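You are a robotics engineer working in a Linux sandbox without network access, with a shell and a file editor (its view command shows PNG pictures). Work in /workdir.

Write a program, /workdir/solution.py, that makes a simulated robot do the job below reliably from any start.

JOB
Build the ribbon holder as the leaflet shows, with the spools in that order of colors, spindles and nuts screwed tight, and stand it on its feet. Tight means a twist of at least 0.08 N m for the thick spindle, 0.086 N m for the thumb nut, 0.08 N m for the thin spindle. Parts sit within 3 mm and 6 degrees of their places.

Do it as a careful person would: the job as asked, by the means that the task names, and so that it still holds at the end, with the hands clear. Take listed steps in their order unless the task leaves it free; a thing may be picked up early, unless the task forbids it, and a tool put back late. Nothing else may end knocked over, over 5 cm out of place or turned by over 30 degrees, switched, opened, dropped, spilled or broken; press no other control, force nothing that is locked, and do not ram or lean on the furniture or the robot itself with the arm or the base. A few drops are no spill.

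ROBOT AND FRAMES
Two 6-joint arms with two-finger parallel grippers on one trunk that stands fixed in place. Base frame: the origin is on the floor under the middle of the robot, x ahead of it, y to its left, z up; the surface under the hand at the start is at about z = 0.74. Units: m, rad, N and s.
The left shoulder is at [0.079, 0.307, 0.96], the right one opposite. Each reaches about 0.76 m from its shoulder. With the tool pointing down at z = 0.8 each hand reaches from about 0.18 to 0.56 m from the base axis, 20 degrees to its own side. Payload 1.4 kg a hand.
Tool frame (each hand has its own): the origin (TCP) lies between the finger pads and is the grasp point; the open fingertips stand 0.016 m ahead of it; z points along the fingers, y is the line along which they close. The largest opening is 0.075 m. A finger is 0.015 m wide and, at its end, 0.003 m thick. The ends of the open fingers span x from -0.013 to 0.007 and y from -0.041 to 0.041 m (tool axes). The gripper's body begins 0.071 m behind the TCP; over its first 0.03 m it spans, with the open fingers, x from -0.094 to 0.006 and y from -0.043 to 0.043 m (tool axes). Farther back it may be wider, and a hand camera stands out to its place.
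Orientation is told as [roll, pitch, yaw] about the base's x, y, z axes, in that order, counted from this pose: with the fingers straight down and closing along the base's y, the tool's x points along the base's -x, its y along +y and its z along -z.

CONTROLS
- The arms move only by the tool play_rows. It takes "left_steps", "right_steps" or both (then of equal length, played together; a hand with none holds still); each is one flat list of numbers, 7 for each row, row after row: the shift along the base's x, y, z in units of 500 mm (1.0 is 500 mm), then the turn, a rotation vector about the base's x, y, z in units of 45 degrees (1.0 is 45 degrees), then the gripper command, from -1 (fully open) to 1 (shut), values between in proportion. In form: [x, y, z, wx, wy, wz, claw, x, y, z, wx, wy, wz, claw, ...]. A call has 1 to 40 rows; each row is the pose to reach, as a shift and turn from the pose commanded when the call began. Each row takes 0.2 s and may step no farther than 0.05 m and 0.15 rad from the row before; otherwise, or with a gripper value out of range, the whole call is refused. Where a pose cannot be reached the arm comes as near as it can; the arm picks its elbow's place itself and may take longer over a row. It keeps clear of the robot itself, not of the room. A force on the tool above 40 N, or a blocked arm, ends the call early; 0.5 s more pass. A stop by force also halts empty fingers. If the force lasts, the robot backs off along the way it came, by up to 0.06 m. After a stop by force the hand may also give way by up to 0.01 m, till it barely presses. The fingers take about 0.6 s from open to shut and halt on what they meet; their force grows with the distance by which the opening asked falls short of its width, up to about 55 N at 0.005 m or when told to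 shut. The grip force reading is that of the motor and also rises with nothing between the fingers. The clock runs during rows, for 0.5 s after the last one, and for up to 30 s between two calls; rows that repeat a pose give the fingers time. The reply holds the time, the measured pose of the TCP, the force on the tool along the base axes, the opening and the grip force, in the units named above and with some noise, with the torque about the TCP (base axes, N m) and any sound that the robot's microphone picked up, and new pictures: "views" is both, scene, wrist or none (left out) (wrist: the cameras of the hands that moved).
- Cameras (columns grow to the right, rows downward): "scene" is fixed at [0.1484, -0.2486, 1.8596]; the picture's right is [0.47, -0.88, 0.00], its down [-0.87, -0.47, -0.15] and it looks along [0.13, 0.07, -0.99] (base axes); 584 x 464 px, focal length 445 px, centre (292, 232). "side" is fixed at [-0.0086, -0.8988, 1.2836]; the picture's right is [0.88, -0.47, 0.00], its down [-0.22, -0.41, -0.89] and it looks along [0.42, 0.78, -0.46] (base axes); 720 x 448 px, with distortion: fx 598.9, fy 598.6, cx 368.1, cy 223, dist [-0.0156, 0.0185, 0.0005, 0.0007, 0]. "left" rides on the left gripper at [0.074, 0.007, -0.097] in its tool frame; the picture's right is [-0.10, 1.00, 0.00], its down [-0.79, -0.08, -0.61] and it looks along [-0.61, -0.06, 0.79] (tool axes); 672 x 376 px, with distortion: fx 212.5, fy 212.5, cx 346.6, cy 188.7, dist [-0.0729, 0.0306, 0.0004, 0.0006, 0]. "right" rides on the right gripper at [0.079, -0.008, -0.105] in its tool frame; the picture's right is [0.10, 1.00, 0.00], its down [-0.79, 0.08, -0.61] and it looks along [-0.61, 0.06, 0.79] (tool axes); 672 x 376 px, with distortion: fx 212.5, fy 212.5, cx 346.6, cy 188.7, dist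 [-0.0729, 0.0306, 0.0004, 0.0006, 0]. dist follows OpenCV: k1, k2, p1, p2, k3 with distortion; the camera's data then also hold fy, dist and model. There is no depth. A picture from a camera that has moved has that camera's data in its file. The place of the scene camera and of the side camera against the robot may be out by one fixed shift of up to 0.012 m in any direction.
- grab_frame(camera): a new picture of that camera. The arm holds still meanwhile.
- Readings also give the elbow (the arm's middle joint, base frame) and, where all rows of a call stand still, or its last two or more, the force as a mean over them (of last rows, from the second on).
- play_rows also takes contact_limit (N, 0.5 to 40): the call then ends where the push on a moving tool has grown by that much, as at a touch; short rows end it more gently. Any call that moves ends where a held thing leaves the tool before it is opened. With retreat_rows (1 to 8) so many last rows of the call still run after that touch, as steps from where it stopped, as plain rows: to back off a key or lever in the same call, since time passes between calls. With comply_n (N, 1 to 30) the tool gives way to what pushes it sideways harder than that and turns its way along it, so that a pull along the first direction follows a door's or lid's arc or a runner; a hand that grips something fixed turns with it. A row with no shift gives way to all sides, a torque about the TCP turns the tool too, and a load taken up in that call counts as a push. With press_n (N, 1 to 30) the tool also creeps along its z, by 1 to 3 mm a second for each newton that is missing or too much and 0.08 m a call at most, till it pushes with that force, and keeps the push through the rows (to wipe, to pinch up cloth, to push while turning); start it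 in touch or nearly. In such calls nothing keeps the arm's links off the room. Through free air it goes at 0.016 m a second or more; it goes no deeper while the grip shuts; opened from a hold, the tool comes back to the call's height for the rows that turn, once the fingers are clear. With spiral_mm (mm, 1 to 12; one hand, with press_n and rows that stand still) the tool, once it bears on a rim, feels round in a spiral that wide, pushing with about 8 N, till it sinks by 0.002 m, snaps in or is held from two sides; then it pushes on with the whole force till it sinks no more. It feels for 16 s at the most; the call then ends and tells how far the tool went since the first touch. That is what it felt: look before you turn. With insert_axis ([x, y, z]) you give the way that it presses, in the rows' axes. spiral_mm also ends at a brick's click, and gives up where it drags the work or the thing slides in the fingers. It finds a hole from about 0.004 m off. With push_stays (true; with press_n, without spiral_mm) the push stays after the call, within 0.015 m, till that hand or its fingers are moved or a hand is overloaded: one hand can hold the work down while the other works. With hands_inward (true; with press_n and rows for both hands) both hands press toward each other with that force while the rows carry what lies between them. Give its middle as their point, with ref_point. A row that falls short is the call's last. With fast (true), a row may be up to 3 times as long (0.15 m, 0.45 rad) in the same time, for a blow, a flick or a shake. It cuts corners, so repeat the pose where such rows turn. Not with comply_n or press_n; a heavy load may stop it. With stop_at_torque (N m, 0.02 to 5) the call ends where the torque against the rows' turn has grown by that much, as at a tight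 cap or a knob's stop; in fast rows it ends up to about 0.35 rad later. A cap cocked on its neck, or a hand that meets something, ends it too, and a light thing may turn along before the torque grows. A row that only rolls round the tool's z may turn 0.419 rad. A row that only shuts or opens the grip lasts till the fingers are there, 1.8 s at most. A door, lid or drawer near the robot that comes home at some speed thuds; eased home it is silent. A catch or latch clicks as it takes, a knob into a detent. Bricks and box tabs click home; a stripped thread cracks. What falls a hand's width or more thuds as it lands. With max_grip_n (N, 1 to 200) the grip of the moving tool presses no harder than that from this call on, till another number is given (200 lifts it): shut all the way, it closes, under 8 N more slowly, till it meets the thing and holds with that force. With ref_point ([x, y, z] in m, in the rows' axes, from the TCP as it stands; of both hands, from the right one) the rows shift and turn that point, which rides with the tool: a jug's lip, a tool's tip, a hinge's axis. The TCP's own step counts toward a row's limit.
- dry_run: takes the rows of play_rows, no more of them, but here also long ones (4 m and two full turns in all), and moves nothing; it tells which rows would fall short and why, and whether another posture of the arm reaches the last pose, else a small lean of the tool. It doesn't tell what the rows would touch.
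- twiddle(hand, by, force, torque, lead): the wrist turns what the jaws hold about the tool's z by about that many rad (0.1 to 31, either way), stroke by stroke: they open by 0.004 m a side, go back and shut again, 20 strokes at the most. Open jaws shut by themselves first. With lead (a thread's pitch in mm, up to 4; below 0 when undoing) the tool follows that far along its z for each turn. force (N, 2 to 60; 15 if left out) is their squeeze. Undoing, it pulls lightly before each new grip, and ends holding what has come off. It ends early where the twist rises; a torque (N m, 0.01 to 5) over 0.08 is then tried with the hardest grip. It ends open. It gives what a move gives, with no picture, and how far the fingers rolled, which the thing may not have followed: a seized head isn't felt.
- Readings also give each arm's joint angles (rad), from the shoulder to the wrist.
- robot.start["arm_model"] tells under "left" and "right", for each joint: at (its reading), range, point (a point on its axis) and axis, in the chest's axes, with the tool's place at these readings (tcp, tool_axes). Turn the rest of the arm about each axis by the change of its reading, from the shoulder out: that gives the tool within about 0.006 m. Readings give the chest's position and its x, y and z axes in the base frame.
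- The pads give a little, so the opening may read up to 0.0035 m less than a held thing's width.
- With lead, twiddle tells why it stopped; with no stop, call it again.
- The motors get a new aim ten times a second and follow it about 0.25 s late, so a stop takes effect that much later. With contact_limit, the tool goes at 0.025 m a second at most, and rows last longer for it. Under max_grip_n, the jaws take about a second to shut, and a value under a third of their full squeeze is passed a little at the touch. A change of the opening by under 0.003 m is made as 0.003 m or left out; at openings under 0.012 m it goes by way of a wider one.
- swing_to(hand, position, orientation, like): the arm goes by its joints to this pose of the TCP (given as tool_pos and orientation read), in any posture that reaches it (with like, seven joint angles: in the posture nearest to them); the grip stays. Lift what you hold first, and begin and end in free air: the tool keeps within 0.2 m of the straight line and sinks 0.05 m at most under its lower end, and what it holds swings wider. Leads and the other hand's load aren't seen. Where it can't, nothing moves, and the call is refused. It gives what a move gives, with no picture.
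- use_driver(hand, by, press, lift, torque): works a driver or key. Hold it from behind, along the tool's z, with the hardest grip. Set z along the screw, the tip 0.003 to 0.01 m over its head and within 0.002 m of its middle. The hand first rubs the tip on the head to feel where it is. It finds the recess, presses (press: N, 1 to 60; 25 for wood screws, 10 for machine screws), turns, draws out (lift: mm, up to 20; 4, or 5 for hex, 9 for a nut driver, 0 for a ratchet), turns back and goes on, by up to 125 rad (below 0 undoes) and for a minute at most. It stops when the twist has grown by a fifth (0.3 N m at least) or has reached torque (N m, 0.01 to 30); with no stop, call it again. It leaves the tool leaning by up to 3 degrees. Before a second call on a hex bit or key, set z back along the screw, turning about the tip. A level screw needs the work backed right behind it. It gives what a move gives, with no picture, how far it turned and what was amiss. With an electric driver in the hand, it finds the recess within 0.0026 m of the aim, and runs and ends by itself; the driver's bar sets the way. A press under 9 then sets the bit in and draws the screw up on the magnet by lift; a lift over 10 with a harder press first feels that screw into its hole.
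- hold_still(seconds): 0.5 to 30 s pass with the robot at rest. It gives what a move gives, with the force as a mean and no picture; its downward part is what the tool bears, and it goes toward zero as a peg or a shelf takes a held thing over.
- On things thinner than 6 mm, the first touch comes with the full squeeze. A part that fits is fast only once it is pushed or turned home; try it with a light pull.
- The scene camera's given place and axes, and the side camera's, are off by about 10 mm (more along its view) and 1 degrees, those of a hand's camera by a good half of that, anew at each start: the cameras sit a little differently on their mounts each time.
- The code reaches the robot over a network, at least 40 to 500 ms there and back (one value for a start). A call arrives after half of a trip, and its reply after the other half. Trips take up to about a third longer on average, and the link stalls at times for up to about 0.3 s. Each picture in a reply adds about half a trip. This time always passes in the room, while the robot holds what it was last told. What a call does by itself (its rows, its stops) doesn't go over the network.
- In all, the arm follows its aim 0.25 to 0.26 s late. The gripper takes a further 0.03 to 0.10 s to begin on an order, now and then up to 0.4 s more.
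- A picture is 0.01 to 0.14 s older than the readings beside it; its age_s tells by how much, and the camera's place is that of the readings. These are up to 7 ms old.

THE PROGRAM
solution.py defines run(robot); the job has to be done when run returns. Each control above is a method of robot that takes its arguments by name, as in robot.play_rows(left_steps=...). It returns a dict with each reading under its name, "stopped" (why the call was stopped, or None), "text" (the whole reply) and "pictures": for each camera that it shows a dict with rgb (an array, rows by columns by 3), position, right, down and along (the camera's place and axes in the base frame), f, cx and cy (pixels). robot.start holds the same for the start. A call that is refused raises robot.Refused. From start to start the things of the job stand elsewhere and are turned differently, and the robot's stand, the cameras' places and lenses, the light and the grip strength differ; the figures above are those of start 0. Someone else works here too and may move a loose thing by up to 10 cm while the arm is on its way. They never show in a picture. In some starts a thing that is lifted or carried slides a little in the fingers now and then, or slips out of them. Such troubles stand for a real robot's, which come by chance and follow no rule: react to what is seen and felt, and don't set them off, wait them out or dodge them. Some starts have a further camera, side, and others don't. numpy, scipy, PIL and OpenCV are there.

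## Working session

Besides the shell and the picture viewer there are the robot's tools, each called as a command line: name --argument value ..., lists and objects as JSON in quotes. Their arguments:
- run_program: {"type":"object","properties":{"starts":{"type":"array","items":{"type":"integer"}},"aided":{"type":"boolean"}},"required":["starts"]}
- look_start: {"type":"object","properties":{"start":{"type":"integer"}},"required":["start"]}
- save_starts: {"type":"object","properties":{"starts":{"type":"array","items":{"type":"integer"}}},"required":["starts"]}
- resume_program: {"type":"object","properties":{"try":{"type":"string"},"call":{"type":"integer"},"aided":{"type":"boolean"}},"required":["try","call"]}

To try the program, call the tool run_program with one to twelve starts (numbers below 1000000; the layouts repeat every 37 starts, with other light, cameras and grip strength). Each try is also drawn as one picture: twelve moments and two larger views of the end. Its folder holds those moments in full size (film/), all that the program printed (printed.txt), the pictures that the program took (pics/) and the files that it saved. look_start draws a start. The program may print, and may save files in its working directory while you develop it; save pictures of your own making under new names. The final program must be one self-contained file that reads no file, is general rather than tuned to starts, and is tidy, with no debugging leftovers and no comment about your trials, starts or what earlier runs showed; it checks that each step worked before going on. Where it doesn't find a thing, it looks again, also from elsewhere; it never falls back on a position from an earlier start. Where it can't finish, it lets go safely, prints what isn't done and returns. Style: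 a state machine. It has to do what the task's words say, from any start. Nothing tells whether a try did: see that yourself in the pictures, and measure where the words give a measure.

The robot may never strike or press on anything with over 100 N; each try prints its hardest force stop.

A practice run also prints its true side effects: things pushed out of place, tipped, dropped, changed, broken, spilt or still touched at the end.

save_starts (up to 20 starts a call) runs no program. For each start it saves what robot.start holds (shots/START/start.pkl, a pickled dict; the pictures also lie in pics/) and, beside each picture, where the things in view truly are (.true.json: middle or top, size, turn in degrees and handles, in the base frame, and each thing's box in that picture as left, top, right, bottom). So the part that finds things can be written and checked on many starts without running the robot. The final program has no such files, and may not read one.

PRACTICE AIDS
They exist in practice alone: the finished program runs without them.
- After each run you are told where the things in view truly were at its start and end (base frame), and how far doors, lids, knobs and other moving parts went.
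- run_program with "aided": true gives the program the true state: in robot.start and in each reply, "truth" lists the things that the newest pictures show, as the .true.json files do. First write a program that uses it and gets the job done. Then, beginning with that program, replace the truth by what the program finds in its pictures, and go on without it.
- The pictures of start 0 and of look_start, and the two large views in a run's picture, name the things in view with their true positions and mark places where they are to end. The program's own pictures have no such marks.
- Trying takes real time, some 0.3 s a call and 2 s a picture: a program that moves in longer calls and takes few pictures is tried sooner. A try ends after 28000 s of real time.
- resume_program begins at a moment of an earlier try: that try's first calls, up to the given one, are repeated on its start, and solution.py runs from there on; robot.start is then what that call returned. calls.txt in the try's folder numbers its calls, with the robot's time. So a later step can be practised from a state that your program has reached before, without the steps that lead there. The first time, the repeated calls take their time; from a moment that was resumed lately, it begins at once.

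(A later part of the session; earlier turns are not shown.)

run_program --starts '[6,7,9,12,13,14,15,16,17,19,27,32]' --aided true

```text
start 6: the program ran to its end; ended at 2568 s after 852 calls; force stops 0; side effects: none; picture: runs/037_start6/film.png
truly, at the start (base frame, m): threaded end panel middle [0.424, -0.028, 0.755], turned -91.0 degrees; broad ribbon spool middle [0.53, 0.149, 0.765], turned -89.0 degrees; broad ribbon spool middle [0.269, 0.202, 0.765], turned 79.0 degrees; broad ribbon spool middle [0.514, 0.231, 0.765], turned 47.0 degrees; narrow ribbon spool middle [0.241, 0.071, 0.757], turned 162.0 degrees; narrow ribbon spool middle [0.252, 0.384, 0.757], turned -45.0 degrees; narrow ribbon spool middle [0.542, 0.355, 0.759], turned -97.0 degrees; narrow ribbon spool middle [0.423, 0.199, 0.759], turned -115.0 degrees; narrow ribbon spool middle [0.326, -0.041, 0.759], turned 12.0 degrees; cross rail middle [0.305, -0.385, 0.815], turned -91.0 degrees; plain end panel middle [0.437, -0.328, 0.794], turned -91.0 degrees; thick spindle middle [0.308, -0.285, 0.822], turned -91.0 degrees; thumb nut middle [0.544, 0.001, 0.757], turned -176.0 degrees; thin spindle middle [0.307, -0.335, 0.822], turned -91.0 degrees; thumb nut middle [0.493, -0.266, 0.757], turned -167.0 degrees; ribbon holder project board middle [0.439, -0.028, 0.752], turned -91.0 degrees
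truly, at the end (base frame, m): threaded end panel middle [0.274, -0.229, 0.795], turned 90.0 degrees; broad ribbon spool middle [0.297, -0.189, 0.801], turned -89.0 degrees; broad ribbon spool middle [0.33, -0.188, 0.8], turned 89.0 degrees; broad ribbon spool middle [0.363, -0.189, 0.8], turned 91.0 degrees; narrow ribbon spool middle [0.291, -0.269, 0.802], turned -91.0 degrees; narrow ribbon spool middle [0.311, -0.269, 0.801], turned -89.0 degrees; narrow ribbon spool middle [0.331, -0.269, 0.801], turned -92.0 degrees; narrow ribbon spool middle [0.351, -0.269, 0.801], turned -92.0 degrees; narrow ribbon spool middle [0.371, -0.269, 0.801], turned -89.0 degrees; cross rail middle [0.332, -0.23, 0.764], turned 89.0 degrees; plain end panel middle [0.39, -0.23, 0.794], turned 90.0 degrees; thick spindle middle [0.339, -0.189, 0.802], turned -90.0 degrees; thumb nut middle [0.404, -0.269, 0.802], turned -91.0 degrees; thin spindle middle [0.339, -0.269, 0.802], turned 88.0 degrees; thumb nut middle [0.404, -0.189, 0.801], turned 89.0 degrees

start 7: the program ran to its end; ended at 386 s after 150 calls; force stops 0; side effects: none; picture: runs/037_start7/film.png
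truly, at the start (base frame, m): threaded end panel middle [0.379, 0.034, 0.755], turned -90.0 degrees; broad ribbon spool middle [0.504, 0.245, 0.765], turned -93.0 degrees; broad ribbon spool middle [0.544, 0.158, 0.765], turned -166.0 degrees; broad ribbon spool middle [0.35, 0.387, 0.765], turned 130.0 degrees; narrow ribbon spool middle [0.27, 0.063, 0.759], turned -109.0 degrees; narrow ribbon spool middle [0.446, 0.392, 0.759], turned 67.0 degrees; narrow ribbon spool middle [0.379, 0.168, 0.759], turned 155.0 degrees; narrow ribbon spool middle [0.195, 0.378, 0.756], turned 37.0 degrees; narrow ribbon spool middle [0.351, 0.252, 0.759], turned 73.0 degrees; cross rail middle [0.268, -0.326, 0.815], turned -90.0 degrees; plain end panel middle [0.398, -0.267, 0.794], turned -90.0 degrees; thick spindle middle [0.268, -0.226, 0.822], turned -90.0 degrees; thumb nut middle [0.241, -0.097, 0.757], turned 177.0 degrees; thin spindle middle [0.268, -0.276, 0.822], turned -90.0 degrees; thumb nut middle [0.469, -0.174, 0.757], turned 113.0 degrees; ribbon holder project board middle [0.394, 0.033, 0.752], turned -90.0 degrees
truly, at the end (base frame, m): threaded end panel middle [0.352, -0.065, 0.755], turned -86.0 degrees; broad ribbon spool middle [0.504, 0.245, 0.765], turned -93.0 degrees; broad ribbon spool middle [0.544, 0.158, 0.765], turned -166.0 degrees; broad ribbon spool middle [0.35, 0.387, 0.765], turned 130.0 degrees; narrow ribbon spool middle [0.27, 0.063, 0.759], turned -109.0 degrees; narrow ribbon spool middle [0.446, 0.392, 0.759], turned 67.0 degrees; narrow ribbon spool middle [0.379, 0.168, 0.759], turned 155.0 degrees; narrow ribbon spool middle [0.195, 0.378, 0.756], turned 37.0 degrees; narrow ribbon spool middle [0.351, 0.252, 0.759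], turned 73.0 degrees; cross rail middle [0.268, -0.326, 0.815], turned -90.0 degrees; plain end panel middle [0.398, -0.267, 0.794], turned -90.0 degrees; thick spindle middle [0.268, -0.226, 0.822], turned -90.0 degrees; thumb nut middle [0.241, -0.097, 0.757], turned 177.0 degrees; thin spindle middle [0.268, -0.276, 0.822], turned -90.0 degrees; thumb nut middle [0.469, -0.174, 0.757], turned 113.0 degrees
gather: neither hand can get at the blue.
gather: neither hand can get at the blue.
gather: neither hand can get at the blue.
gather: neither hand can get at the blue.
gather: neither hand can get at the blue.
gather: neither hand can get at the blue.
gather: neither hand can get at the blue.
gather: neither hand can get at the blue.
gather: neither hand can get at the blue.
gather: neither hand can get at the blue.
gather: neither hand can get at the blue.
Not mounted: thick, thin, rail, pink, orange, teal, blue, purple, red, yellow, green, plain panel, nut 1, nut 2.
The holder has not been stood on its feet.

start 9: the program ran to its end; ended at 2979 s after 1009 calls; force stops 0; side effects: none; picture: runs/037_start9/film.png
truly, at the start (base frame, m): threaded end panel middle [0.488, 0.026, 0.755], turned -90.0 degrees; broad ribbon spool middle [0.622, 0.348, 0.765], turned -9.0 degrees; broad ribbon spool middle [0.351, 0.238, 0.765], turned 108.0 degrees; broad ribbon spool middle [0.404, 0.475, 0.763], turned -118.0 degrees; narrow ribbon spool middle [0.581, -0.013, 0.759], turned 1.0 degrees; narrow ribbon spool middle [0.348, 0.315, 0.759], turned 5.0 degrees; narrow ribbon spool middle [0.589, 0.176, 0.759], turned -84.0 degrees; narrow ribbon spool middle [0.621, 0.257, 0.759], turned -56.0 degrees; narrow ribbon spool middle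 [0.382, 0.116, 0.759], turned -101.0 degrees; cross rail middle [0.381, -0.335, 0.815], turned -90.0 degrees; plain end panel middle [0.51, -0.274, 0.794], turned -90.0 degrees; thick spindle middle [0.38, -0.235, 0.822], turned -90.0 degrees; thumb nut middle [0.293, 0.149, 0.748], turned -19.0 degrees; thin spindle middle [0.38, -0.285, 0.822], turned -90.0 degrees; thumb nut middle [0.424, -0.363, 0.757], turned -85.0 degrees; ribbon holder project board middle [0.503, 0.026, 0.752], turned -90.0 degrees
truly, at the end (base frame, m): threaded end panel middle [0.341, -0.203, 0.794], turned 92.0 degrees; broad ribbon spool middle [0.362, -0.162, 0.801], turned -89.0 degrees; broad ribbon spool middle [0.395, -0.162, 0.801], turned 91.0 degrees; broad ribbon spool middle [0.428, -0.161, 0.801], turned -87.0 degrees; narrow ribbon spool middle [0.358, -0.242, 0.801], turned 91.0 degrees; narrow ribbon spool middle [0.378, -0.242, 0.801], turned 92.0 degrees; narrow ribbon spool middle [0.398, -0.242, 0.801], turned -89.0 degrees; narrow ribbon spool middle [0.418, -0.241, 0.801], turned 91.0 degrees; narrow ribbon spool middle [0.438, -0.24, 0.801], turned 92.0 degrees; cross rail middle [0.399, -0.202, 0.764], turned 91.0 degrees; plain end panel middle [0.457, -0.201, 0.794], turned -88.0 degrees; thick spindle middle [0.404, -0.161, 0.802], turned -88.0 degrees; thumb nut middle [0.47, -0.16, 0.802], turned -88.0 degrees; thin spindle middle [0.407, -0.241, 0.802], turned 91.0 degrees; thumb nut middle [0.472, -0.24, 0.802], turned 92.0 degrees
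push_in: the rail didn't go into its place.
push_in: the rail didn't go into its place.
push_in: the rail didn't go into its place.
push_in: the rail didn't go into its place.
push_in: the rail didn't go into its place.

start 12: the program ran to its end; ended at 2252 s after 842 calls; force stops 0; side effects: none; picture: runs/037_start12/film.png
truly, at the start (base frame, m): threaded end panel middle [0.484, -0.071, 0.755], turned -91.0 degrees; broad ribbon spool middle [0.603, 0.19, 0.765], turned -17.0 degrees; broad ribbon spool middle [0.641, 0.288, 0.765], turned 82.0 degrees; broad ribbon spool middle [0.484, 0.342, 0.765], turned 14.0 degrees; narrow ribbon spool middle [0.612, -0.172, 0.759], turned -92.0 degrees; narrow ribbon spool middle [0.3, 0.251, 0.756], turned 6.0 degrees; narrow ribbon spool middle [0.371, 0.158, 0.759], turned -98.0 degrees; narrow ribbon spool middle [0.342, 0.348, 0.759], turned 87.0 degrees; narrow ribbon spool middle [0.634, 0.106, 0.759], turned -99.0 degrees; cross rail middle [0.366, -0.428, 0.815], turned -91.0 degrees; plain end panel middle [0.497, -0.371, 0.794], turned -91.0 degrees; thick spindle middle [0.368, -0.328, 0.822], turned -91.0 degrees; thumb nut middle [0.496, -0.192, 0.757], turned 53.0 degrees; thin spindle middle [0.367, -0.378, 0.822], turned -91.0 degrees; thumb nut middle [0.576, -0.093, 0.757], turned -18.0 degrees; ribbon holder project board middle [0.499, -0.071, 0.752], turned -91.0 degrees
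truly, at the end (base frame, m): threaded end panel middle [0.349, -0.23, 0.795], turned 78.0 degrees; broad ribbon spool middle [0.379, -0.196, 0.801], turned -104.0 degrees; broad ribbon spool middle [0.412, -0.203, 0.8], turned 78.0 degrees; broad ribbon spool middle [0.444, -0.21, 0.8], turned 86.0 degrees; narrow ribbon spool middle [0.357, -0.273, 0.802], turned -102.0 degrees; narrow ribbon spool middle [0.376, -0.277, 0.802], turned -101.0 degrees; narrow ribbon spool middle [0.396, -0.282, 0.801], turned 78.0 degrees; narrow ribbon spool middle [0.416, -0.286, 0.801], turned 75.0 degrees; narrow ribbon spool middle [0.436, -0.29, 0.801], turned 79.0 degrees; cross rail middle [0.405, -0.244, 0.764], turned 77.0 degrees; plain end panel middle [0.462, -0.256, 0.794], turned 78.0 degrees; thick spindle middle [0.421, -0.205, 0.802], turned -101.0 degrees; thumb nut middle [0.468, -0.297, 0.802], turned 78.0 degrees; thin spindle middle [0.404, -0.283, 0.803], turned 77.0 degrees; thumb nut middle [0.485, -0.219, 0.801], turned 77.0 degrees
take_part: the right hand can't get at the yellow.

start 13: the program ran to its end; ended at 2555 s after 1091 calls; force stops 0; side effects: none; picture: runs/037_start13/film.png
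truly, at the start (base frame, m): threaded end panel middle [0.469, 0.078, 0.755], turned -91.0 degrees; broad ribbon spool middle [0.287, 0.244, 0.763], turned 158.0 degrees; broad ribbon spool middle [0.415, 0.469, 0.765], turned 1.0 degrees; broad ribbon spool middle [0.482, 0.379, 0.765], turned -103.0 degrees; narrow ribbon spool middle [0.349, 0.164, 0.759], turned 6.0 degrees; narrow ribbon spool middle [0.318, 0.519, 0.759], turned -1.0 degrees; narrow ribbon spool middle [0.578, 0.218, 0.759], turned 62.0 degrees; narrow ribbon spool middle [0.536, 0.522, 0.758], turned -180.0 degrees; narrow ribbon spool middle [0.603, 0.379, 0.759], turned 150.0 degrees; cross rail middle [0.351, -0.28, 0.815], turned -91.0 degrees; plain end panel middle [0.483, -0.223, 0.794], turned -91.0 degrees; thick spindle middle [0.354, -0.18, 0.822], turned -91.0 degrees; thumb nut middle [0.583, -0.007, 0.757], turned -2.0 degrees; thin spindle middle [0.353, -0.23, 0.822], turned -91.0 degrees; thumb nut middle [0.427, 0.212, 0.757], turned 14.0 degrees; ribbon holder project board middle [0.484, 0.077, 0.752], turned -91.0 degrees
truly, at the end (base frame, m): threaded end panel middle [0.461, -0.119, 0.795], turned -120.0 degrees; broad ribbon spool middle [0.421, -0.142, 0.801], turned 61.0 degrees; broad ribbon spool middle [0.393, -0.126, 0.801], turned 59.0 degrees; broad ribbon spool middle [0.364, -0.109, 0.8], turned 61.0 degrees; narrow ribbon spool middle [0.467, -0.076, 0.802], turned 101.0 degrees; narrow ribbon spool middle [0.449, -0.067, 0.802], turned 59.0 degrees; narrow ribbon spool middle [0.432, -0.056, 0.802], turned -119.0 degrees; narrow ribbon spool middle [0.415, -0.046, 0.801], turned 60.0 degrees; narrow ribbon spool middle [0.397, -0.036, 0.801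], turned 60.0 degrees; cross rail middle [0.412, -0.089, 0.764], turned -121.0 degrees; plain end panel middle [0.361, -0.06, 0.794], turned -120.0 degrees; thick spindle middle [0.385, -0.121, 0.802], turned -121.0 degrees; thumb nut middle [0.328, -0.088, 0.801], turned -122.0 degrees; thin spindle middle [0.425, -0.052, 0.803], turned 60.0 degrees; thumb nut middle [0.369, -0.019, 0.802], turned 60.0 degrees
slip_on: a pose was out of the right arm's reach.
slip_on: a pose was out of the right arm's reach.
lay_on: the plain panel didn't go over the studs.
lay_on: the plain panel didn't go over the studs.
place_holder: the holder didn't come along: stopped in row 8 (right hand): the held thing left the tool; the commanded pose is now the measured one.

start 14: the program ran to its end; ended at 2392 s after 864 calls; force stops 0; side effects: none; picture: runs/037_start14/film.png
truly, at the start (base frame, m): threaded end panel middle [0.518, 0.045, 0.755], turned -88.0 degrees; broad ribbon spool middle [0.353, 0.47, 0.765], turned -33.0 degrees; broad ribbon spool middle [0.53, 0.284, 0.765], turned -53.0 degrees; broad ribbon spool middle [0.531, 0.457, 0.765], turned 36.0 degrees; narrow ribbon spool middle [0.356, 0.156, 0.759], turned -138.0 degrees; narrow ribbon spool middle [0.618, 0.429, 0.759], turned 154.0 degrees; narrow ribbon spool middle [0.662, 0.07, 0.759], turned 81.0 degrees; narrow ribbon spool middle [0.527, 0.185, 0.759], turned -99.0 degrees; narrow ribbon spool middle [0.623, 0.263, 0.759], turned -51.0 degrees; cross rail middle [0.418, -0.318, 0.815], turned -88.0 degrees; plain end panel middle [0.546, -0.254, 0.794], turned -88.0 degrees; thick spindle middle [0.415, -0.218, 0.822], turned -88.0 degrees; thumb nut middle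 [0.56, -0.126, 0.757], turned 44.0 degrees; thin spindle middle [0.417, -0.268, 0.822], turned -88.0 degrees; thumb nut middle [0.64, 0.172, 0.757], turned -174.0 degrees; ribbon holder project board middle [0.533, 0.046, 0.752], turned -88.0 degrees
truly, at the end (base frame, m): threaded end panel middle [0.497, -0.092, 0.794], turned -90.0 degrees; broad ribbon spool middle [0.474, -0.132, 0.801], turned 89.0 degrees; broad ribbon spool middle [0.441, -0.131, 0.801], turned 90.0 degrees; broad ribbon spool middle [0.408, -0.131, 0.801], turned -91.0 degrees; narrow ribbon spool middle [0.481, -0.052, 0.801], turned -90.0 degrees; narrow ribbon spool middle [0.461, -0.052, 0.801], turned -90.0 degrees; narrow ribbon spool middle [0.441, -0.051, 0.801], turned -90.0 degrees; narrow ribbon spool middle [0.421, -0.051, 0.801], turned -90.0 degrees; narrow ribbon spool middle [0.401, -0.051, 0.801], turned 89.0 degrees; cross rail middle [0.439, -0.091, 0.763], turned 89.0 degrees; plain end panel middle [0.381, -0.09, 0.794], turned 90.0 degrees; thick spindle middle [0.431, -0.131, 0.802], turned 89.0 degrees; thumb nut middle [0.366, -0.131, 0.802], turned 89.0 degrees; thin spindle middle [0.432, -0.051, 0.802], turned 90.0 degrees; thumb nut middle [0.367, -0.051, 0.802], turned -90.0 degrees

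start 15: the program ran to its end; ended at 2307 s after 837 calls; force stops 0; side effects: none; picture: runs/037_start15/film.png
truly, at the start (base frame, m): threaded end panel middle [0.4, -0.046, 0.755], turned -91.0 degrees; broad ribbon spool middle [0.545, 0.091, 0.765], turned -117.0 degrees; broad ribbon spool middle [0.521, 0.006, 0.765], turned 79.0 degrees; broad ribbon spool middle [0.297, 0.266, 0.765], turned -33.0 degrees; narrow ribbon spool middle [0.417, 0.17, 0.759], turned 11.0 degrees; narrow ribbon spool middle [0.239, 0.36, 0.759], turned 102.0 degrees; narrow ribbon spool middle [0.454, 0.281, 0.759], turned -23.0 degrees; narrow ribbon spool middle [0.578, 0.253, 0.759], turned -79.0 degrees; narrow ribbon spool middle [0.364, 0.362, 0.759], turned 33.0 degrees; cross rail middle [0.281, -0.403, 0.815], turned -91.0 degrees; plain end panel middle [0.413, -0.346, 0.794], turned -91.0 degrees; thick spindle middle [0.284, -0.303, 0.822], turned -91.0 degrees; thumb nut middle [0.477, -0.385, 0.757], turned 43.0 degrees; thin spindle middle [0.282, -0.353, 0.822], turned -91.0 degrees; thumb nut middle [0.496, -0.286, 0.757], turned -156.0 degrees
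truly, at the end (base frame, m): threaded end panel middle [0.287, -0.165, 0.794], turned 106.0 degrees; broad ribbon spool middle [0.297, -0.12, 0.801], turned -73.0 degrees; broad ribbon spool middle [0.329, -0.111, 0.8], turned -72.0 degrees; broad ribbon spool middle [0.361, -0.102, 0.8], turned -75.0 degrees; narrow ribbon spool middle [0.313, -0.199, 0.801], turned 105.0 degrees; narrow ribbon spool middle [0.332, -0.194, 0.8], turned 107.0 degrees; narrow ribbon spool middle [0.352, -0.188, 0.8], turned 106.0 degrees; narrow ribbon spool middle [0.371, -0.183, 0.8], turned 144.0 degrees; narrow ribbon spool middle [0.39, -0.177, 0.8], turned 105.0 degrees; cross rail middle [0.342, -0.15, 0.763], turned 105.0 degrees; plain end panel middle [0.398, -0.134, 0.794], turned -74.0 degrees; thick spindle middle [0.338, -0.109, 0.802], turned -74.0 degrees; thumb nut middle [0.423, -0.168, 0.801], turned -74.0 degrees; thin spindle middle [0.36, -0.186, 0.802], turned 104.0 degrees; thumb nut middle [0.401, -0.091, 0.801], turned 104.0 degrees
take_part: the fingers missed the orange.

start 16: the program ran to its end; ended at 2045 s after 778 calls; force stops 0; side effects: none; picture: runs/037_start16/film.png
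truly, at the start (base frame, m): threaded end panel middle [0.404, -0.034, 0.755], turned -92.0 degrees; broad ribbon spool middle [0.53, 0.231, 0.765], turned 70.0 degrees; broad ribbon spool middle [0.547, 0.034, 0.765], turned -128.0 degrees; broad ribbon spool middle [0.499, 0.121, 0.765], turned 94.0 degrees; narrow ribbon spool middle [0.238, -0.055, 0.759], turned -105.0 degrees; narrow ribbon spool middle [0.291, 0.163, 0.759], turned -107.0 degrees; narrow ribbon spool middle [0.502, 0.382, 0.759], turned 25.0 degrees; narrow ribbon spool middle [0.243, 0.27, 0.759], turned 176.0 degrees; narrow ribbon spool middle [0.362, 0.103, 0.759], turned 174.0 degrees; cross rail middle [0.28, -0.389, 0.815], turned -92.0 degrees; plain end panel middle [0.412, -0.335, 0.794], turned -92.0 degrees; thick spindle middle [0.284, -0.289, 0.822], turned -92.0 degrees; thumb nut middle [0.492, -0.191, 0.757], turned 121.0 degrees; thin spindle middle [0.282, -0.339, 0.822], turned -92.0 degrees; thumb nut middle [0.462, -0.289, 0.757], turned -77.0 degrees; ribbon holder project board middle [0.419, -0.035, 0.752], turned -92.0 degrees
truly, at the end (base frame, m): threaded end panel middle [0.247, -0.215, 0.795], turned 92.0 degrees; broad ribbon spool middle [0.269, -0.175, 0.802], turned -81.0 degrees; broad ribbon spool middle [0.302, -0.173, 0.802], turned 92.0 degrees; broad ribbon spool middle [0.335, -0.173, 0.801], turned -87.0 degrees; narrow ribbon spool middle [0.265, -0.255, 0.801], turned 92.0 degrees; narrow ribbon spool middle [0.285, -0.254, 0.801], turned 98.0 degrees; narrow ribbon spool middle [0.305, -0.253, 0.801], turned -88.0 degrees; narrow ribbon spool middle [0.325, -0.253, 0.8], turned 100.0 degrees; narrow ribbon spool middle [0.345, -0.252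, 0.8], turned -90.0 degrees; cross rail middle [0.305, -0.214, 0.764], turned 90.0 degrees; plain end panel middle [0.363, -0.212, 0.794], turned 92.0 degrees; thick spindle middle [0.31, -0.173, 0.803], turned 92.0 degrees; thumb nut middle [0.378, -0.251, 0.801], turned 92.0 degrees; thin spindle middle [0.313, -0.253, 0.802], turned 90.0 degrees; thumb nut middle [0.376, -0.171, 0.802], turned -88.0 degrees

start 17: the program ran to its end; ended at 2642 s after 983 calls; force stops 0; side effects: none; picture: runs/037_start17/film.png
truly, at the start (base frame, m): threaded end panel middle [0.405, -0.028, 0.755], turned -87.0 degrees; broad ribbon spool middle [0.466, 0.181, 0.765], turned 99.0 degrees; broad ribbon spool middle [0.512, 0.353, 0.765], turned 87.0 degrees; broad ribbon spool middle [0.326, 0.369, 0.765], turned -20.0 degrees; narrow ribbon spool middle [0.542, -0.094, 0.759], turned -66.0 degrees; narrow ribbon spool middle [0.242, 0.342, 0.759], turned -110.0 degrees; narrow ribbon spool middle [0.267, 0.131, 0.759], turned -175.0 degrees; narrow ribbon spool middle [0.436, 0.394, 0.759], turned -175.0 degrees; narrow ribbon spool middle [0.552, 0.038, 0.759], turned -105.0 degrees; cross rail middle [0.312, -0.393, 0.815], turned -87.0 degrees; plain end panel middle [0.439, -0.327, 0.794], turned -87.0 degrees; thick spindle middle [0.307, -0.293, 0.822], turned -87.0 degrees; thumb nut middle [0.347, -0.232, 0.757], turned -172.0 degrees; thin spindle middle [0.31, -0.343, 0.822], turned -87.0 degrees; thumb nut middle [0.488, 0.095, 0.757], turned 102.0 degrees; ribbon holder project board middle [0.42, -0.027, 0.752], turned -87.0 degrees
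truly, at the end (base frame, m): threaded end panel middle [0.281, -0.161, 0.796], turned 108.0 degrees; broad ribbon spool middle [0.29, -0.116, 0.801], turned -72.0 degrees; broad ribbon spool middle [0.321, -0.106, 0.801], turned -70.0 degrees; broad ribbon spool middle [0.352, -0.095, 0.8], turned -115.0 degrees; narrow ribbon spool middle [0.308, -0.194, 0.803], turned -73.0 degrees; narrow ribbon spool middle [0.327, -0.187, 0.803], turned -55.0 degrees; narrow ribbon spool middle [0.346, -0.181, 0.803], turned -72.0 degrees; narrow ribbon spool middle [0.366, -0.175, 0.802], turned -71.0 degrees; narrow ribbon spool middle [0.384, -0.169, 0.802], turned 108.0 degrees; cross rail middle [0.335, -0.144, 0.764], turned 103.0 degrees; plain end panel middle [0.391, -0.125, 0.794], turned -72.0 degrees; thick spindle middle [0.33, -0.103, 0.802], turned 107.0 degrees; thumb nut middle [0.417, -0.158, 0.803], turned 105.0 degrees; thin spindle middle [0.355, -0.179, 0.804], turned 104.0 degrees; thumb nut middle [0.392, -0.082, 0.801], turned -73.0 degrees
push_in: the rail didn't go into its place.
push_in: the rail didn't go into its place.
push_in: the rail didn't go into its place.
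place_holder: the holder didn't come along: stopped in row 7 (right hand): the held thing left the tool; the commanded pose is now the measured one.

start 19: the program ran to its end; ended at 3100 s after 785 calls; force stops 0; side effects: ribbon rail on the floor; picture: runs/037_start19/film.png
truly, at the start (base frame, m): threaded end panel middle [0.519, -0.043, 0.755], turned -91.0 degrees; broad ribbon spool middle [0.475, 0.112, 0.765], turned -129.0 degrees; broad ribbon spool middle [0.57, 0.157, 0.765], turned 92.0 degrees; broad ribbon spool middle [0.638, 0.076, 0.765], turned -176.0 degrees; narrow ribbon spool middle [0.377, 0.171, 0.759], turned 147.0 degrees; narrow ribbon spool middle [0.685, 0.262, 0.759], turned 27.0 degrees; narrow ribbon spool middle [0.528, 0.257, 0.759], turned -133.0 degrees; narrow ribbon spool middle [0.336, 0.264, 0.756], turned 111.0 degrees; narrow ribbon spool middle [0.333, -0.097, 0.757], turned 1.0 degrees; cross rail middle [0.401, -0.401, 0.815], turned -91.0 degrees; plain end panel middle [0.532, -0.344, 0.794], turned -91.0 degrees; thick spindle middle [0.403, -0.301, 0.822], turned -91.0 degrees; thumb nut middle [0.406, -0.49, 0.75], turned 163.0 degrees; thin spindle middle [0.402, -0.351, 0.822], turned -91.0 degrees; thumb nut middle [0.348, 0.036, 0.757], turned -72.0 degrees; ribbon holder project board middle [0.534, -0.044, 0.752], turned -91.0 degrees
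truly, at the end (base frame, m): threaded end panel middle [0.378, -0.375, 0.768], turned -131.0 degrees; broad ribbon spool middle [0.475, 0.112, 0.765], turned -129.0 degrees; broad ribbon spool middle [0.57, 0.157, 0.765], turned 92.0 degrees; broad ribbon spool middle [0.543, -0.047, 0.765], turned -177.0 degrees; narrow ribbon spool middle [0.377, 0.171, 0.759], turned 147.0 degrees; narrow ribbon spool middle [0.464, 0.018, 0.759], turned 13.0 degrees; narrow ribbon spool middle [0.528, 0.257, 0.759], turned -133.0 degrees; narrow ribbon spool middle [0.336, 0.264, 0.756], turned 111.0 degrees; narrow ribbon spool middle [0.467, -0.355, 0.759], turned -89.0 degrees; cross rail middle [0.235, -0.253, 0.007], turned 143.0 degrees; plain end panel middle [0.532, -0.344, 0.794], turned -91.0 degrees; thick spindle middle [0.342, -0.41, 0.826], turned 2.0 degrees; thumb nut middle [0.406, -0.49, 0.75], turned 163.0 degrees; thin spindle middle [0.393, -0.351, 0.843], turned -92.0 degrees; thumb nut middle [0.338, 0.053, 0.752], turned -86.0 degrees
look_closer: the board and its racks are not to be seen.
look_closer: the board and its racks are not to be seen.
look_closer: the board and its racks are not to be seen.
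look_closer: the board and its racks are not to be seen.
look_closer: not to be seen: nut 2.
try_thread: the thread of the thin didn't take.
start_thread: the thin can't be lined up with its place.
recover: a pose was out of the right arm's reach.
start_thread: the thin can't be lined up with its place.
recover: a pose was out of the right arm's reach.
start_thread: the thin can't be lined up with its place.
recover: a pose was out of the right arm's reach.
start_thread: the thin can't be lined up with its place.
recover: a pose was out of the right arm's reach.
start_thread: the thin can't be lined up with its place.
start_thread: the thin can't be lined up with its place.
Not mounted: thin, rail, pink, orange, teal, blue, purple, red, yellow, green, plain panel, nut 1, nut 2.
The holder has not been stood on its feet.

start 27: the program ran to its end; ended at 2593 s after 960 calls; force stops 0; side effects: none; picture: runs/037_start27/film.png
truly, at the start (base frame, m): threaded end panel middle [0.385, -0.181, 0.755], turned -90.0 degrees; broad ribbon spool middle [0.202, -0.127, 0.764], turned -97.0 degrees; broad ribbon spool middle [0.504, -0.154, 0.765], turned 175.0 degrees; broad ribbon spool middle [0.346, 0.238, 0.765], turned 89.0 degrees; narrow ribbon spool middle [0.502, -0.023, 0.759], turned 43.0 degrees; narrow ribbon spool middle [0.238, 0.222, 0.759], turned -105.0 degrees; narrow ribbon spool middle [0.452, 0.243, 0.759], turned 27.0 degrees; narrow ribbon spool middle [0.525, 0.164, 0.759], turned -82.0 degrees; narrow ribbon spool middle [0.232, 0.075, 0.759], turned -80.0 degrees; cross rail middle [0.275, -0.541, 0.815], turned -90.0 degrees; plain end panel middle [0.405, -0.481, 0.794], turned -90.0 degrees; thick spindle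 middle [0.275, -0.441, 0.822], turned -90.0 degrees; thumb nut middle [0.475, -0.343, 0.757], turned -49.0 degrees; thin spindle middle [0.275, -0.491, 0.822], turned -90.0 degrees; thumb nut middle [0.348, -0.612, 0.757], turned -49.0 degrees; ribbon holder project board middle [0.4, -0.181, 0.752], turned -90.0 degrees
truly, at the end (base frame, m): threaded end panel middle [0.256, -0.228, 0.794], turned 89.0 degrees; broad ribbon spool middle [0.28, -0.189, 0.801], turned -91.0 degrees; broad ribbon spool middle [0.313, -0.19, 0.801], turned -92.0 degrees; broad ribbon spool middle [0.346, -0.19, 0.801], turned -91.0 degrees; narrow ribbon spool middle [0.271, -0.269, 0.801], turned -91.0 degrees; narrow ribbon spool middle [0.291, -0.269, 0.801], turned 89.0 degrees; narrow ribbon spool middle [0.312, -0.269, 0.801], turned -92.0 degrees; narrow ribbon spool middle [0.332, -0.27, 0.801], turned -92.0 degrees; narrow ribbon spool middle [0.352, -0.27, 0.801], turned 88.0 degrees; cross rail middle [0.314, -0.231, 0.763], turned 88.0 degrees; plain end panel middle [0.372, -0.232, 0.794], turned -91.0 degrees; thick spindle middle [0.322, -0.19, 0.802], turned -91.0 degrees; thumb nut middle [0.385, -0.271, 0.802], turned -91.0 degrees; thin spindle middle [0.32, -0.27, 0.802], turned 89.0 degrees; thumb nut middle [0.387, -0.191, 0.802], turned -91.0 degrees; ribbon holder project board middle [0.401, -0.181, 0.752], turned -90.0 degrees
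take_part: a pose was out of the right arm's reach.
take_part: the pink is not where it seemed to be.
take_part: the pink is not where it seemed to be.
take_part: the pink is not where it seemed to be.
take_part: the pink is not where it seemed to be.
take_part: the pink is not where it seemed to be.
take_part: the pink is not where it seemed to be.
take_part: the pink is not where it seemed to be.
take_part: the pink is not where it seemed to be.
take_part: the pink is not where it seemed to be.
start_thread: the nut 1 didn't go into its place.

start 32: the program ran to its end; ended at 2140 s after 799 calls; force stops 0; side effects: none; picture: runs/037_start32/film.png
truly, at the start (base frame, m): threaded end panel middle [0.366, -0.224, 0.755], turned -93.0 degrees; broad ribbon spool middle [0.273, -0.15, 0.765], turned -84.0 degrees; broad ribbon spool middle [0.533, 0.096, 0.765], turned 50.0 degrees; broad ribbon spool middle [0.478, 0.191, 0.765], turned 35.0 degrees; narrow ribbon spool middle [0.347, -0.003, 0.759], turned 152.0 degrees; narrow ribbon spool middle [0.195, 0.028, 0.756], turned -94.0 degrees; narrow ribbon spool middle [0.302, 0.203, 0.759], turned 106.0 degrees; narrow ribbon spool middle [0.493, -0.023, 0.759], turned -93.0 degrees; narrow ribbon spool middle [0.24, -0.054, 0.759], turned -98.0 degrees; cross rail middle [0.236, -0.578, 0.815], turned -93.0 degrees; plain end panel middle [0.369, -0.525, 0.794], turned -93.0 degrees; thick spindle middle [0.241, -0.478, 0.822], turned -93.0 degrees; thumb nut middle [0.305, -0.544, 0.757], turned -154.0 degrees; thin spindle middle [0.239, -0.528, 0.822], turned -93.0 degrees; thumb nut middle [0.469, -0.136, 0.757], turned 70.0 degrees; ribbon holder project board middle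 [0.381, -0.225, 0.752], turned -93.0 degrees
truly, at the end (base frame, m): threaded end panel middle [0.26, -0.208, 0.795], turned 108.0 degrees; broad ribbon spool middle [0.27, -0.163, 0.801], turned -73.0 degrees; broad ribbon spool middle [0.301, -0.154, 0.801], turned 108.0 degrees; broad ribbon spool middle [0.333, -0.143, 0.801], turned 108.0 degrees; narrow ribbon spool middle [0.288, -0.241, 0.802], turned -73.0 degrees; narrow ribbon spool middle [0.307, -0.235, 0.802], turned -71.0 degrees; narrow ribbon spool middle [0.326, -0.229, 0.801], turned -72.0 degrees; narrow ribbon spool middle [0.345, -0.223, 0.801], turned 107.0 degrees; narrow ribbon spool middle [0.364, -0.217, 0.801], turned 108.0 degrees; cross rail middle [0.316, -0.191, 0.764], turned 106.0 degrees; plain end panel middle [0.371, -0.173, 0.794], turned -72.0 degrees; thick spindle middle [0.31, -0.15, 0.802], turned -70.0 degrees; thumb nut middle [0.397, -0.207, 0.802], turned 106.0 degrees; thin spindle middle [0.334, -0.227, 0.803], turned 106.0 degrees; thumb nut middle [0.372, -0.131, 0.802], turned -73.0 degrees; ribbon holder project board middle [0.382, -0.225, 0.752], turned -93.0 degrees
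place_holder: the right arm was stopped: stopped in row 3 (right hand): the held thing left the tool; the commanded pose is now the measured one.
lay_on: the plain panel didn't go over the studs.
```

```bash
cd /workdir; ls runs/037_start19 | head -20; cat /tmp/d1.txt | cut -c1-250; cat dev/show.py; grep -n "" runs/037_start19/notes.txt | head -60 | cut -c1-230
```

```text
calls.txt
ck
film
film.png
log.pkl
notes.txt
pics
printed.txt
solution.py
4 t 97 calls 42 pics 6 cpu 15 room 0.07 body 0.035 RR drag-thr(0.33,-0.08)  FAIL gather ['thick'] Trouble('neither hand can get at the nut 2')
5 t 1365 calls 594 pics 82 cpu 75 room -0.00 body 0.029 R drag-thr(0.32,-0.07) RLLLLLL r-lead(0.41,0.11,-82)  r-lead(0.32,-0.04,-116) R r-lead(0.45,0.05,-90)  
8 t 1422 calls 567 pics 83 cpu 57 room -0.01 body 9.000 R drag-thr(0.39,-0.07) RLLLLLLL r-lead(0.45,0.07,-90)  r-lead(0.43,-0.08,-124) R r-lead(0.54,-0.07,-106)  
10 t 1322 calls 520 pics 81 cpu 50 room 0.00 body 9.000 RRR drag-thr(0.39,-0.16) RLLL r-lead(0.49,0.00,-98)  r-lead(0.40,-0.16,-132) R r-lead(0.55,-0.15,-114)  
11 t 1166 calls 472 pics 74 cpu 40 room -0.05 body 0.033 RLLL r-lead(0.48,0.00,-98)  r-lead(0.36,-0.09,-115)  r-lead(0.48,0.00,-98)  
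Traceback (most recent call last):
  File "/workdir/dev/dry.py", line 78, in <module>
    for st in [int(a) for a in sys.argv[1:]] or lay.STARTS: one(st)
                                                            ~~~^^^^
  File "/workdir/dev/dry.py", line 55, in one
    T=lay.things(st);g=lambda n:[t for t in T if t['name']==n];b=(g('ribbon holder project board') or [dict(centre=np.array(g('threaded end panel')[0]['centre'])+0.015*heading(np.radians(g('threaded end panel')[0]['yaw']+90)),yaw=g('threaded end pane
                                                                                                                            ~~~~~~~~~~~~~~~~~~~~~~~^^^
IndexError: list index out of range
import sys,re
# compact view of notes: show.py run [from [to]] [-a]
a=[x for x in sys.argv[1:] if x!='-a'];lo=int(a[1]) if len(a)>1 else 0;hi=int(a[2]) if len(a)>2 else 1e9;n=0;st=''
for l in open(f'/workdir/runs/{a[0]}/notes.txt'):
    m=re.search(r'^\W*\[(\d+)\]|=== call (\d+)',l)
    if m: n=int(m[1] or m[2])
    if '===' in l: st=l.split('NEXT')[1].split()[0]
    if not lo<=n<=hi or "['taken']" in l: continue
    if st=='tighten' and '-a' not in sys.argv and '===' not in l and 'stroke True' not in l and '!!!' not in l and 'False [' not in l[:40].replace('stroke',''): continue
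    l=re.sub(r'\s+',' ',l).replace('[ ','[').replace('threaded panel','H').replace(' cpu','c')
    print(l[:190])
1:calibrated miss 0.24 8 [[0.001, -0.009, -0.018, 0.034, -0.035, -0.033], [0.01, -0.003, -0.016, 0.002, -0.003, -0.012]]
2:calibrated miss 0.23 11 [[0.002, -0.008, -0.018, 0.034, -0.034, -0.032], [0.01, -0.004, -0.016, 0.002, -0.004, -0.013]]
3:=== call 34 time 101.9 cpu 20 NEXT look_closer ['thick']
4:calibrated miss 0.32 11 [[-0.008, -0.006, 0.006, 0.019, -0.041, -0.05], [0.011, -0.021, 0.011, -0.025, -0.003, -0.011]]
5:calibrated miss 0.34 11 [[-0.008, -0.004, 0.005, 0.021, -0.041, -0.051], [0.012, -0.025, 0.013, -0.024, -0.001, -0.008]]
6:!!! [73] TROUBLE look_closer ['thick'] the board and its racks are not to be seen
7:=== call 73 time 225.1 cpu 58 NEXT recover ['thick']
8:=== call 73 time 225.1 cpu 58 NEXT look_closer ['thick']
9:calibrated miss 0.46 11 [[-0.008, -0.003, -0.004, 0.018, -0.04, -0.053], [0.011, -0.023, 0.013, -0.025, -0.001, -0.011]]
10:calibrated miss 0.49 11 [[-0.008, -0.005, -0.001, 0.018, -0.04, -0.053], [0.011, -0.022, 0.012, -0.024, -0.002, -0.01]]
11:!!! [111] TROUBLE look_closer ['thick'] the board and its racks are not to be seen
12:=== call 111 time 369.3 cpu 108 NEXT recover ['thick']
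13:=== call 111 time 369.3 cpu 108 NEXT look_closer ['thick']
14:calibrated miss 0.45 11 [[-0.006, -0.004, -0.002, 0.019, -0.04, -0.046], [0.011, -0.02, 0.01, -0.026, -0.002, -0.016]]
15:calibrated miss 0.46 11 [[-0.006, -0.002, -0.004, 0.018, -0.04, -0.045], [0.011, -0.02, 0.011, -0.026, -0.002, -0.014]]
16:!!! [149] TROUBLE look_closer ['thick'] the board and its racks are not to be seen
17:=== call 149 time 517.8 cpu 170 NEXT recover ['thick']
18:=== call 149 time 517.8 cpu 170 NEXT look_closer ['thick']
19:calibrated miss 0.50 11 [[-0.004, -0.004, -0.003, 0.02, -0.04, -0.044], [0.013, -0.015, 0.009, -0.026, -0.002, -0.015]]
20:calibrated miss 0.50 11 [[-0.004, -0.003, -0.003, 0.02, -0.04, -0.045], [0.013, -0.015, 0.009, -0.026, -0.002, -0.016]]
21:!!! [188] TROUBLE look_closer ['thick'] the board and its racks are not to be seen
22:=== call 188 time 671.7 cpu 252 NEXT recover ['thick']
23:=== call 188 time 671.7 cpu 252 NEXT look_closer ['thick']
24:calibrated miss 0.47 11 [[-0.004, -0.004, -0.004, 0.021, -0.04, -0.045], [0.013, -0.017, 0.011, -0.027, -0.002, -0.015]]
25:calibrated miss 0.49 11 [[-0.005, -0.003, -0.005, 0.021, -0.04, -0.044], [0.013, -0.017, 0.012, -0.027, -0.002, -0.016]]
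26:!!! [227] TROUBLE look_closer ['thick'] not to be seen: nut 2
27:=== call 227 time 821.7 cpu 351 NEXT recover ['thick']
28:=== call 227 time 821.7 cpu 351 NEXT look_closer ['thick']
29:calibrated miss 0.49 11 [[-0.005, -0.004, -0.005, 0.021, -0.04, -0.045], [0.013, -0.016, 0.012, -0.027, -0.002, -0.017]]
30:calibrated miss 0.49 11 [[-0.005, -0.004, -0.005, 0.021, -0.04, -0.045], [0.013, -0.016, 0.012, -0.027, -0.002, -0.017]]
31:=== call 267 time 983.4 cpu 435 NEXT place_holder ['thick']
32:  [269] locate r threaded panel True [518.3 -37.9 760.1] yaw -0.6 tilt [0.2 0.5] 0.17/23736 0.62/29570 0.90/125 TRUE [519 -43 755] y-91.0 t0
33:  [273] locate r purple True [330.5 -93.3 766.4] yaw 0.1 tilt [ -0.4 -14.3]  TRUE [333 -97 757] y1.0 t17
34:  [275] grip r purple t 1035.0 [328.8 -93.2 772.6] yaw -179.9 tilt [-0.6  0.4] roll 34.4 aim-p [-0.  -0.2 -1.1] open 49.1 F [-1.7 -0.6 -0.3] Mz 0.0
35:  [279] let go t 1047.4 [ 469.1 -350.5  778.9] yaw 89.8 tilt [14.4 -0.1] roll 72.4 aim-p [ 0.6 -1.7 -2.4] open 68.0 F [-0.6 -0.2 -0.5] Mz 0.0
36:  [283] locate r threaded panel True [518.1 -37.3 760.4] yaw -0.7 tilt [0.1 0.6] 1.00/64 0.95/125 TRUE [519 -43 755] y-91.0 t0
37:  [291] dragged threaded panel [ 383.1 -157.3  761. ] yaw -0.7 tilt [0. 0.] guess [ 388.3 -157.2  760.4] yaw -0.7 tilt [0.1 0.6]
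38:  [294] locate r threaded panel True [ 397.  -146.1  761.4] yaw 1.2 tilt [ 0.3 -0.1] 0.17/105 0.96/104 TRUE [ 396 -150  755] y-89.0 t0
39:=== call 294 time 1086.9 cpu 441 NEXT gather ['thick']
40:  [298] locate l orange True [643.5 348.2 769. ] yaw 0.0 tilt [0. 0.]  TRUE [649 340 759] y27.0 t0
41:  [301] locate l orange True [645.2 345.4 769. ] yaw 0.0 tilt [0. 0.]  TRUE [649 340 759] y27.0 t0
42:  [304] grip l orange t 1113.7 [637.9 344.3 768. ] yaw 179.9 tilt [ -0.1 -28.4] roll 6.9 aim-p [ 0.  -0.1  0.3] open 49.1 F [-3.4 -0.4 -0.4] Mz -0.01
43:  [308] let go t 1124.8 [426.7  14.8 784.9] yaw 135.1 tilt [-21. -21.] roll 9.4 aim-p [ -3.4  -1.6 -16. ] open 68.2 F [-0.6  0.4 -0.7] Mz 0.04
44:  [312] locate l green True [633.4  82.8 782. ] yaw 0.0 tilt [0. 0.]  TRUE [638  76 765] y-176.0 t0
45:  [315] grip l green t 1143.6 [624.   87.8 774.3] yaw 150.1 tilt [-16.9 -29. ] roll 11.2 aim-p [ 1.7 -0.6  2.6] open 54.8 F [-3.8  0.6  1.2] Mz -0.01
46:  [319] let go t 1151.7 [495.8 -30.1 791.6] yaw 134.8 tilt [-25. -25.] roll 10.0 aim-p [ -0.2  -0.1 -16.4] open 73.7 F [-1.9  1.7  0.9] Mz -0.04
47:=== call 320 time 1153.9 cpu 446 NEXT take_part ['thick']
48:  [324] locate r thick True [ 405.4 -296.1  763. ] yaw -0.6 tilt [ 0.1 -0.1] 1.00/64 1.00/64 0.82/108 TRUE [ 403 -301  822] y-91.0 t0
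49:  [326] grip r thick t 1171.2 [ 403.1 -297.6  864.3] yaw 179.5 tilt [ 0.1 -0.2] roll 1.7 aim-p [-0.6  0.7 -0.8] open 20.7 F [0.7 0.2 0. ] Mz -0.01
50:=== call 327 time 1173.3 cpu 446 NEXT start_thread ['thick']
51:  [329] gauge thick [ -2.    0.6 101.4] axis [-0.0047 -0.005  -1.    ] 0.74/80 0.71/80
52:  [329] locate r threaded panel True [ 397.  -145.8  761.9] yaw 1.3 tilt [-0.1 -0. ] 0.92/158 TRUE [ 396 -150  755] y-89.0 t0
53:  [331] settled [-0.3 -0.1  0.7] [ 0.1  0.2 -0.1]
54:  [333] peck [0. 0.] sunk 1.6 landed [ 0.2 -0.5] drift [ 0.1 -0.2]
55:  [334] stroke False t 1200.0 [ 407.7 -182.4  870. ] yaw 85.4 tilt [0.1 0.4] roll 107.6 aim-p [ -1.6  -0.6 -12.8] open 20.7 F [0.5 0.1 6.3] Mz 0.06
56:=== call 334 time 1200.0 cpu 447 NEXT try_thread ['thick']
57:   [337] SAYS ['taken']
58:  [337] lift 13.9 0.92/88
59:  [338] locate r threaded panel True [ 397.2 -146.3  761.9] yaw 0.0 tilt [0.3 0.1] 0.99/88 TRUE [ 396 -151  756] y-91.0 t1
60:=== call 338 time 1208.8 cpu 450 NEXT tighten ['thick']
```

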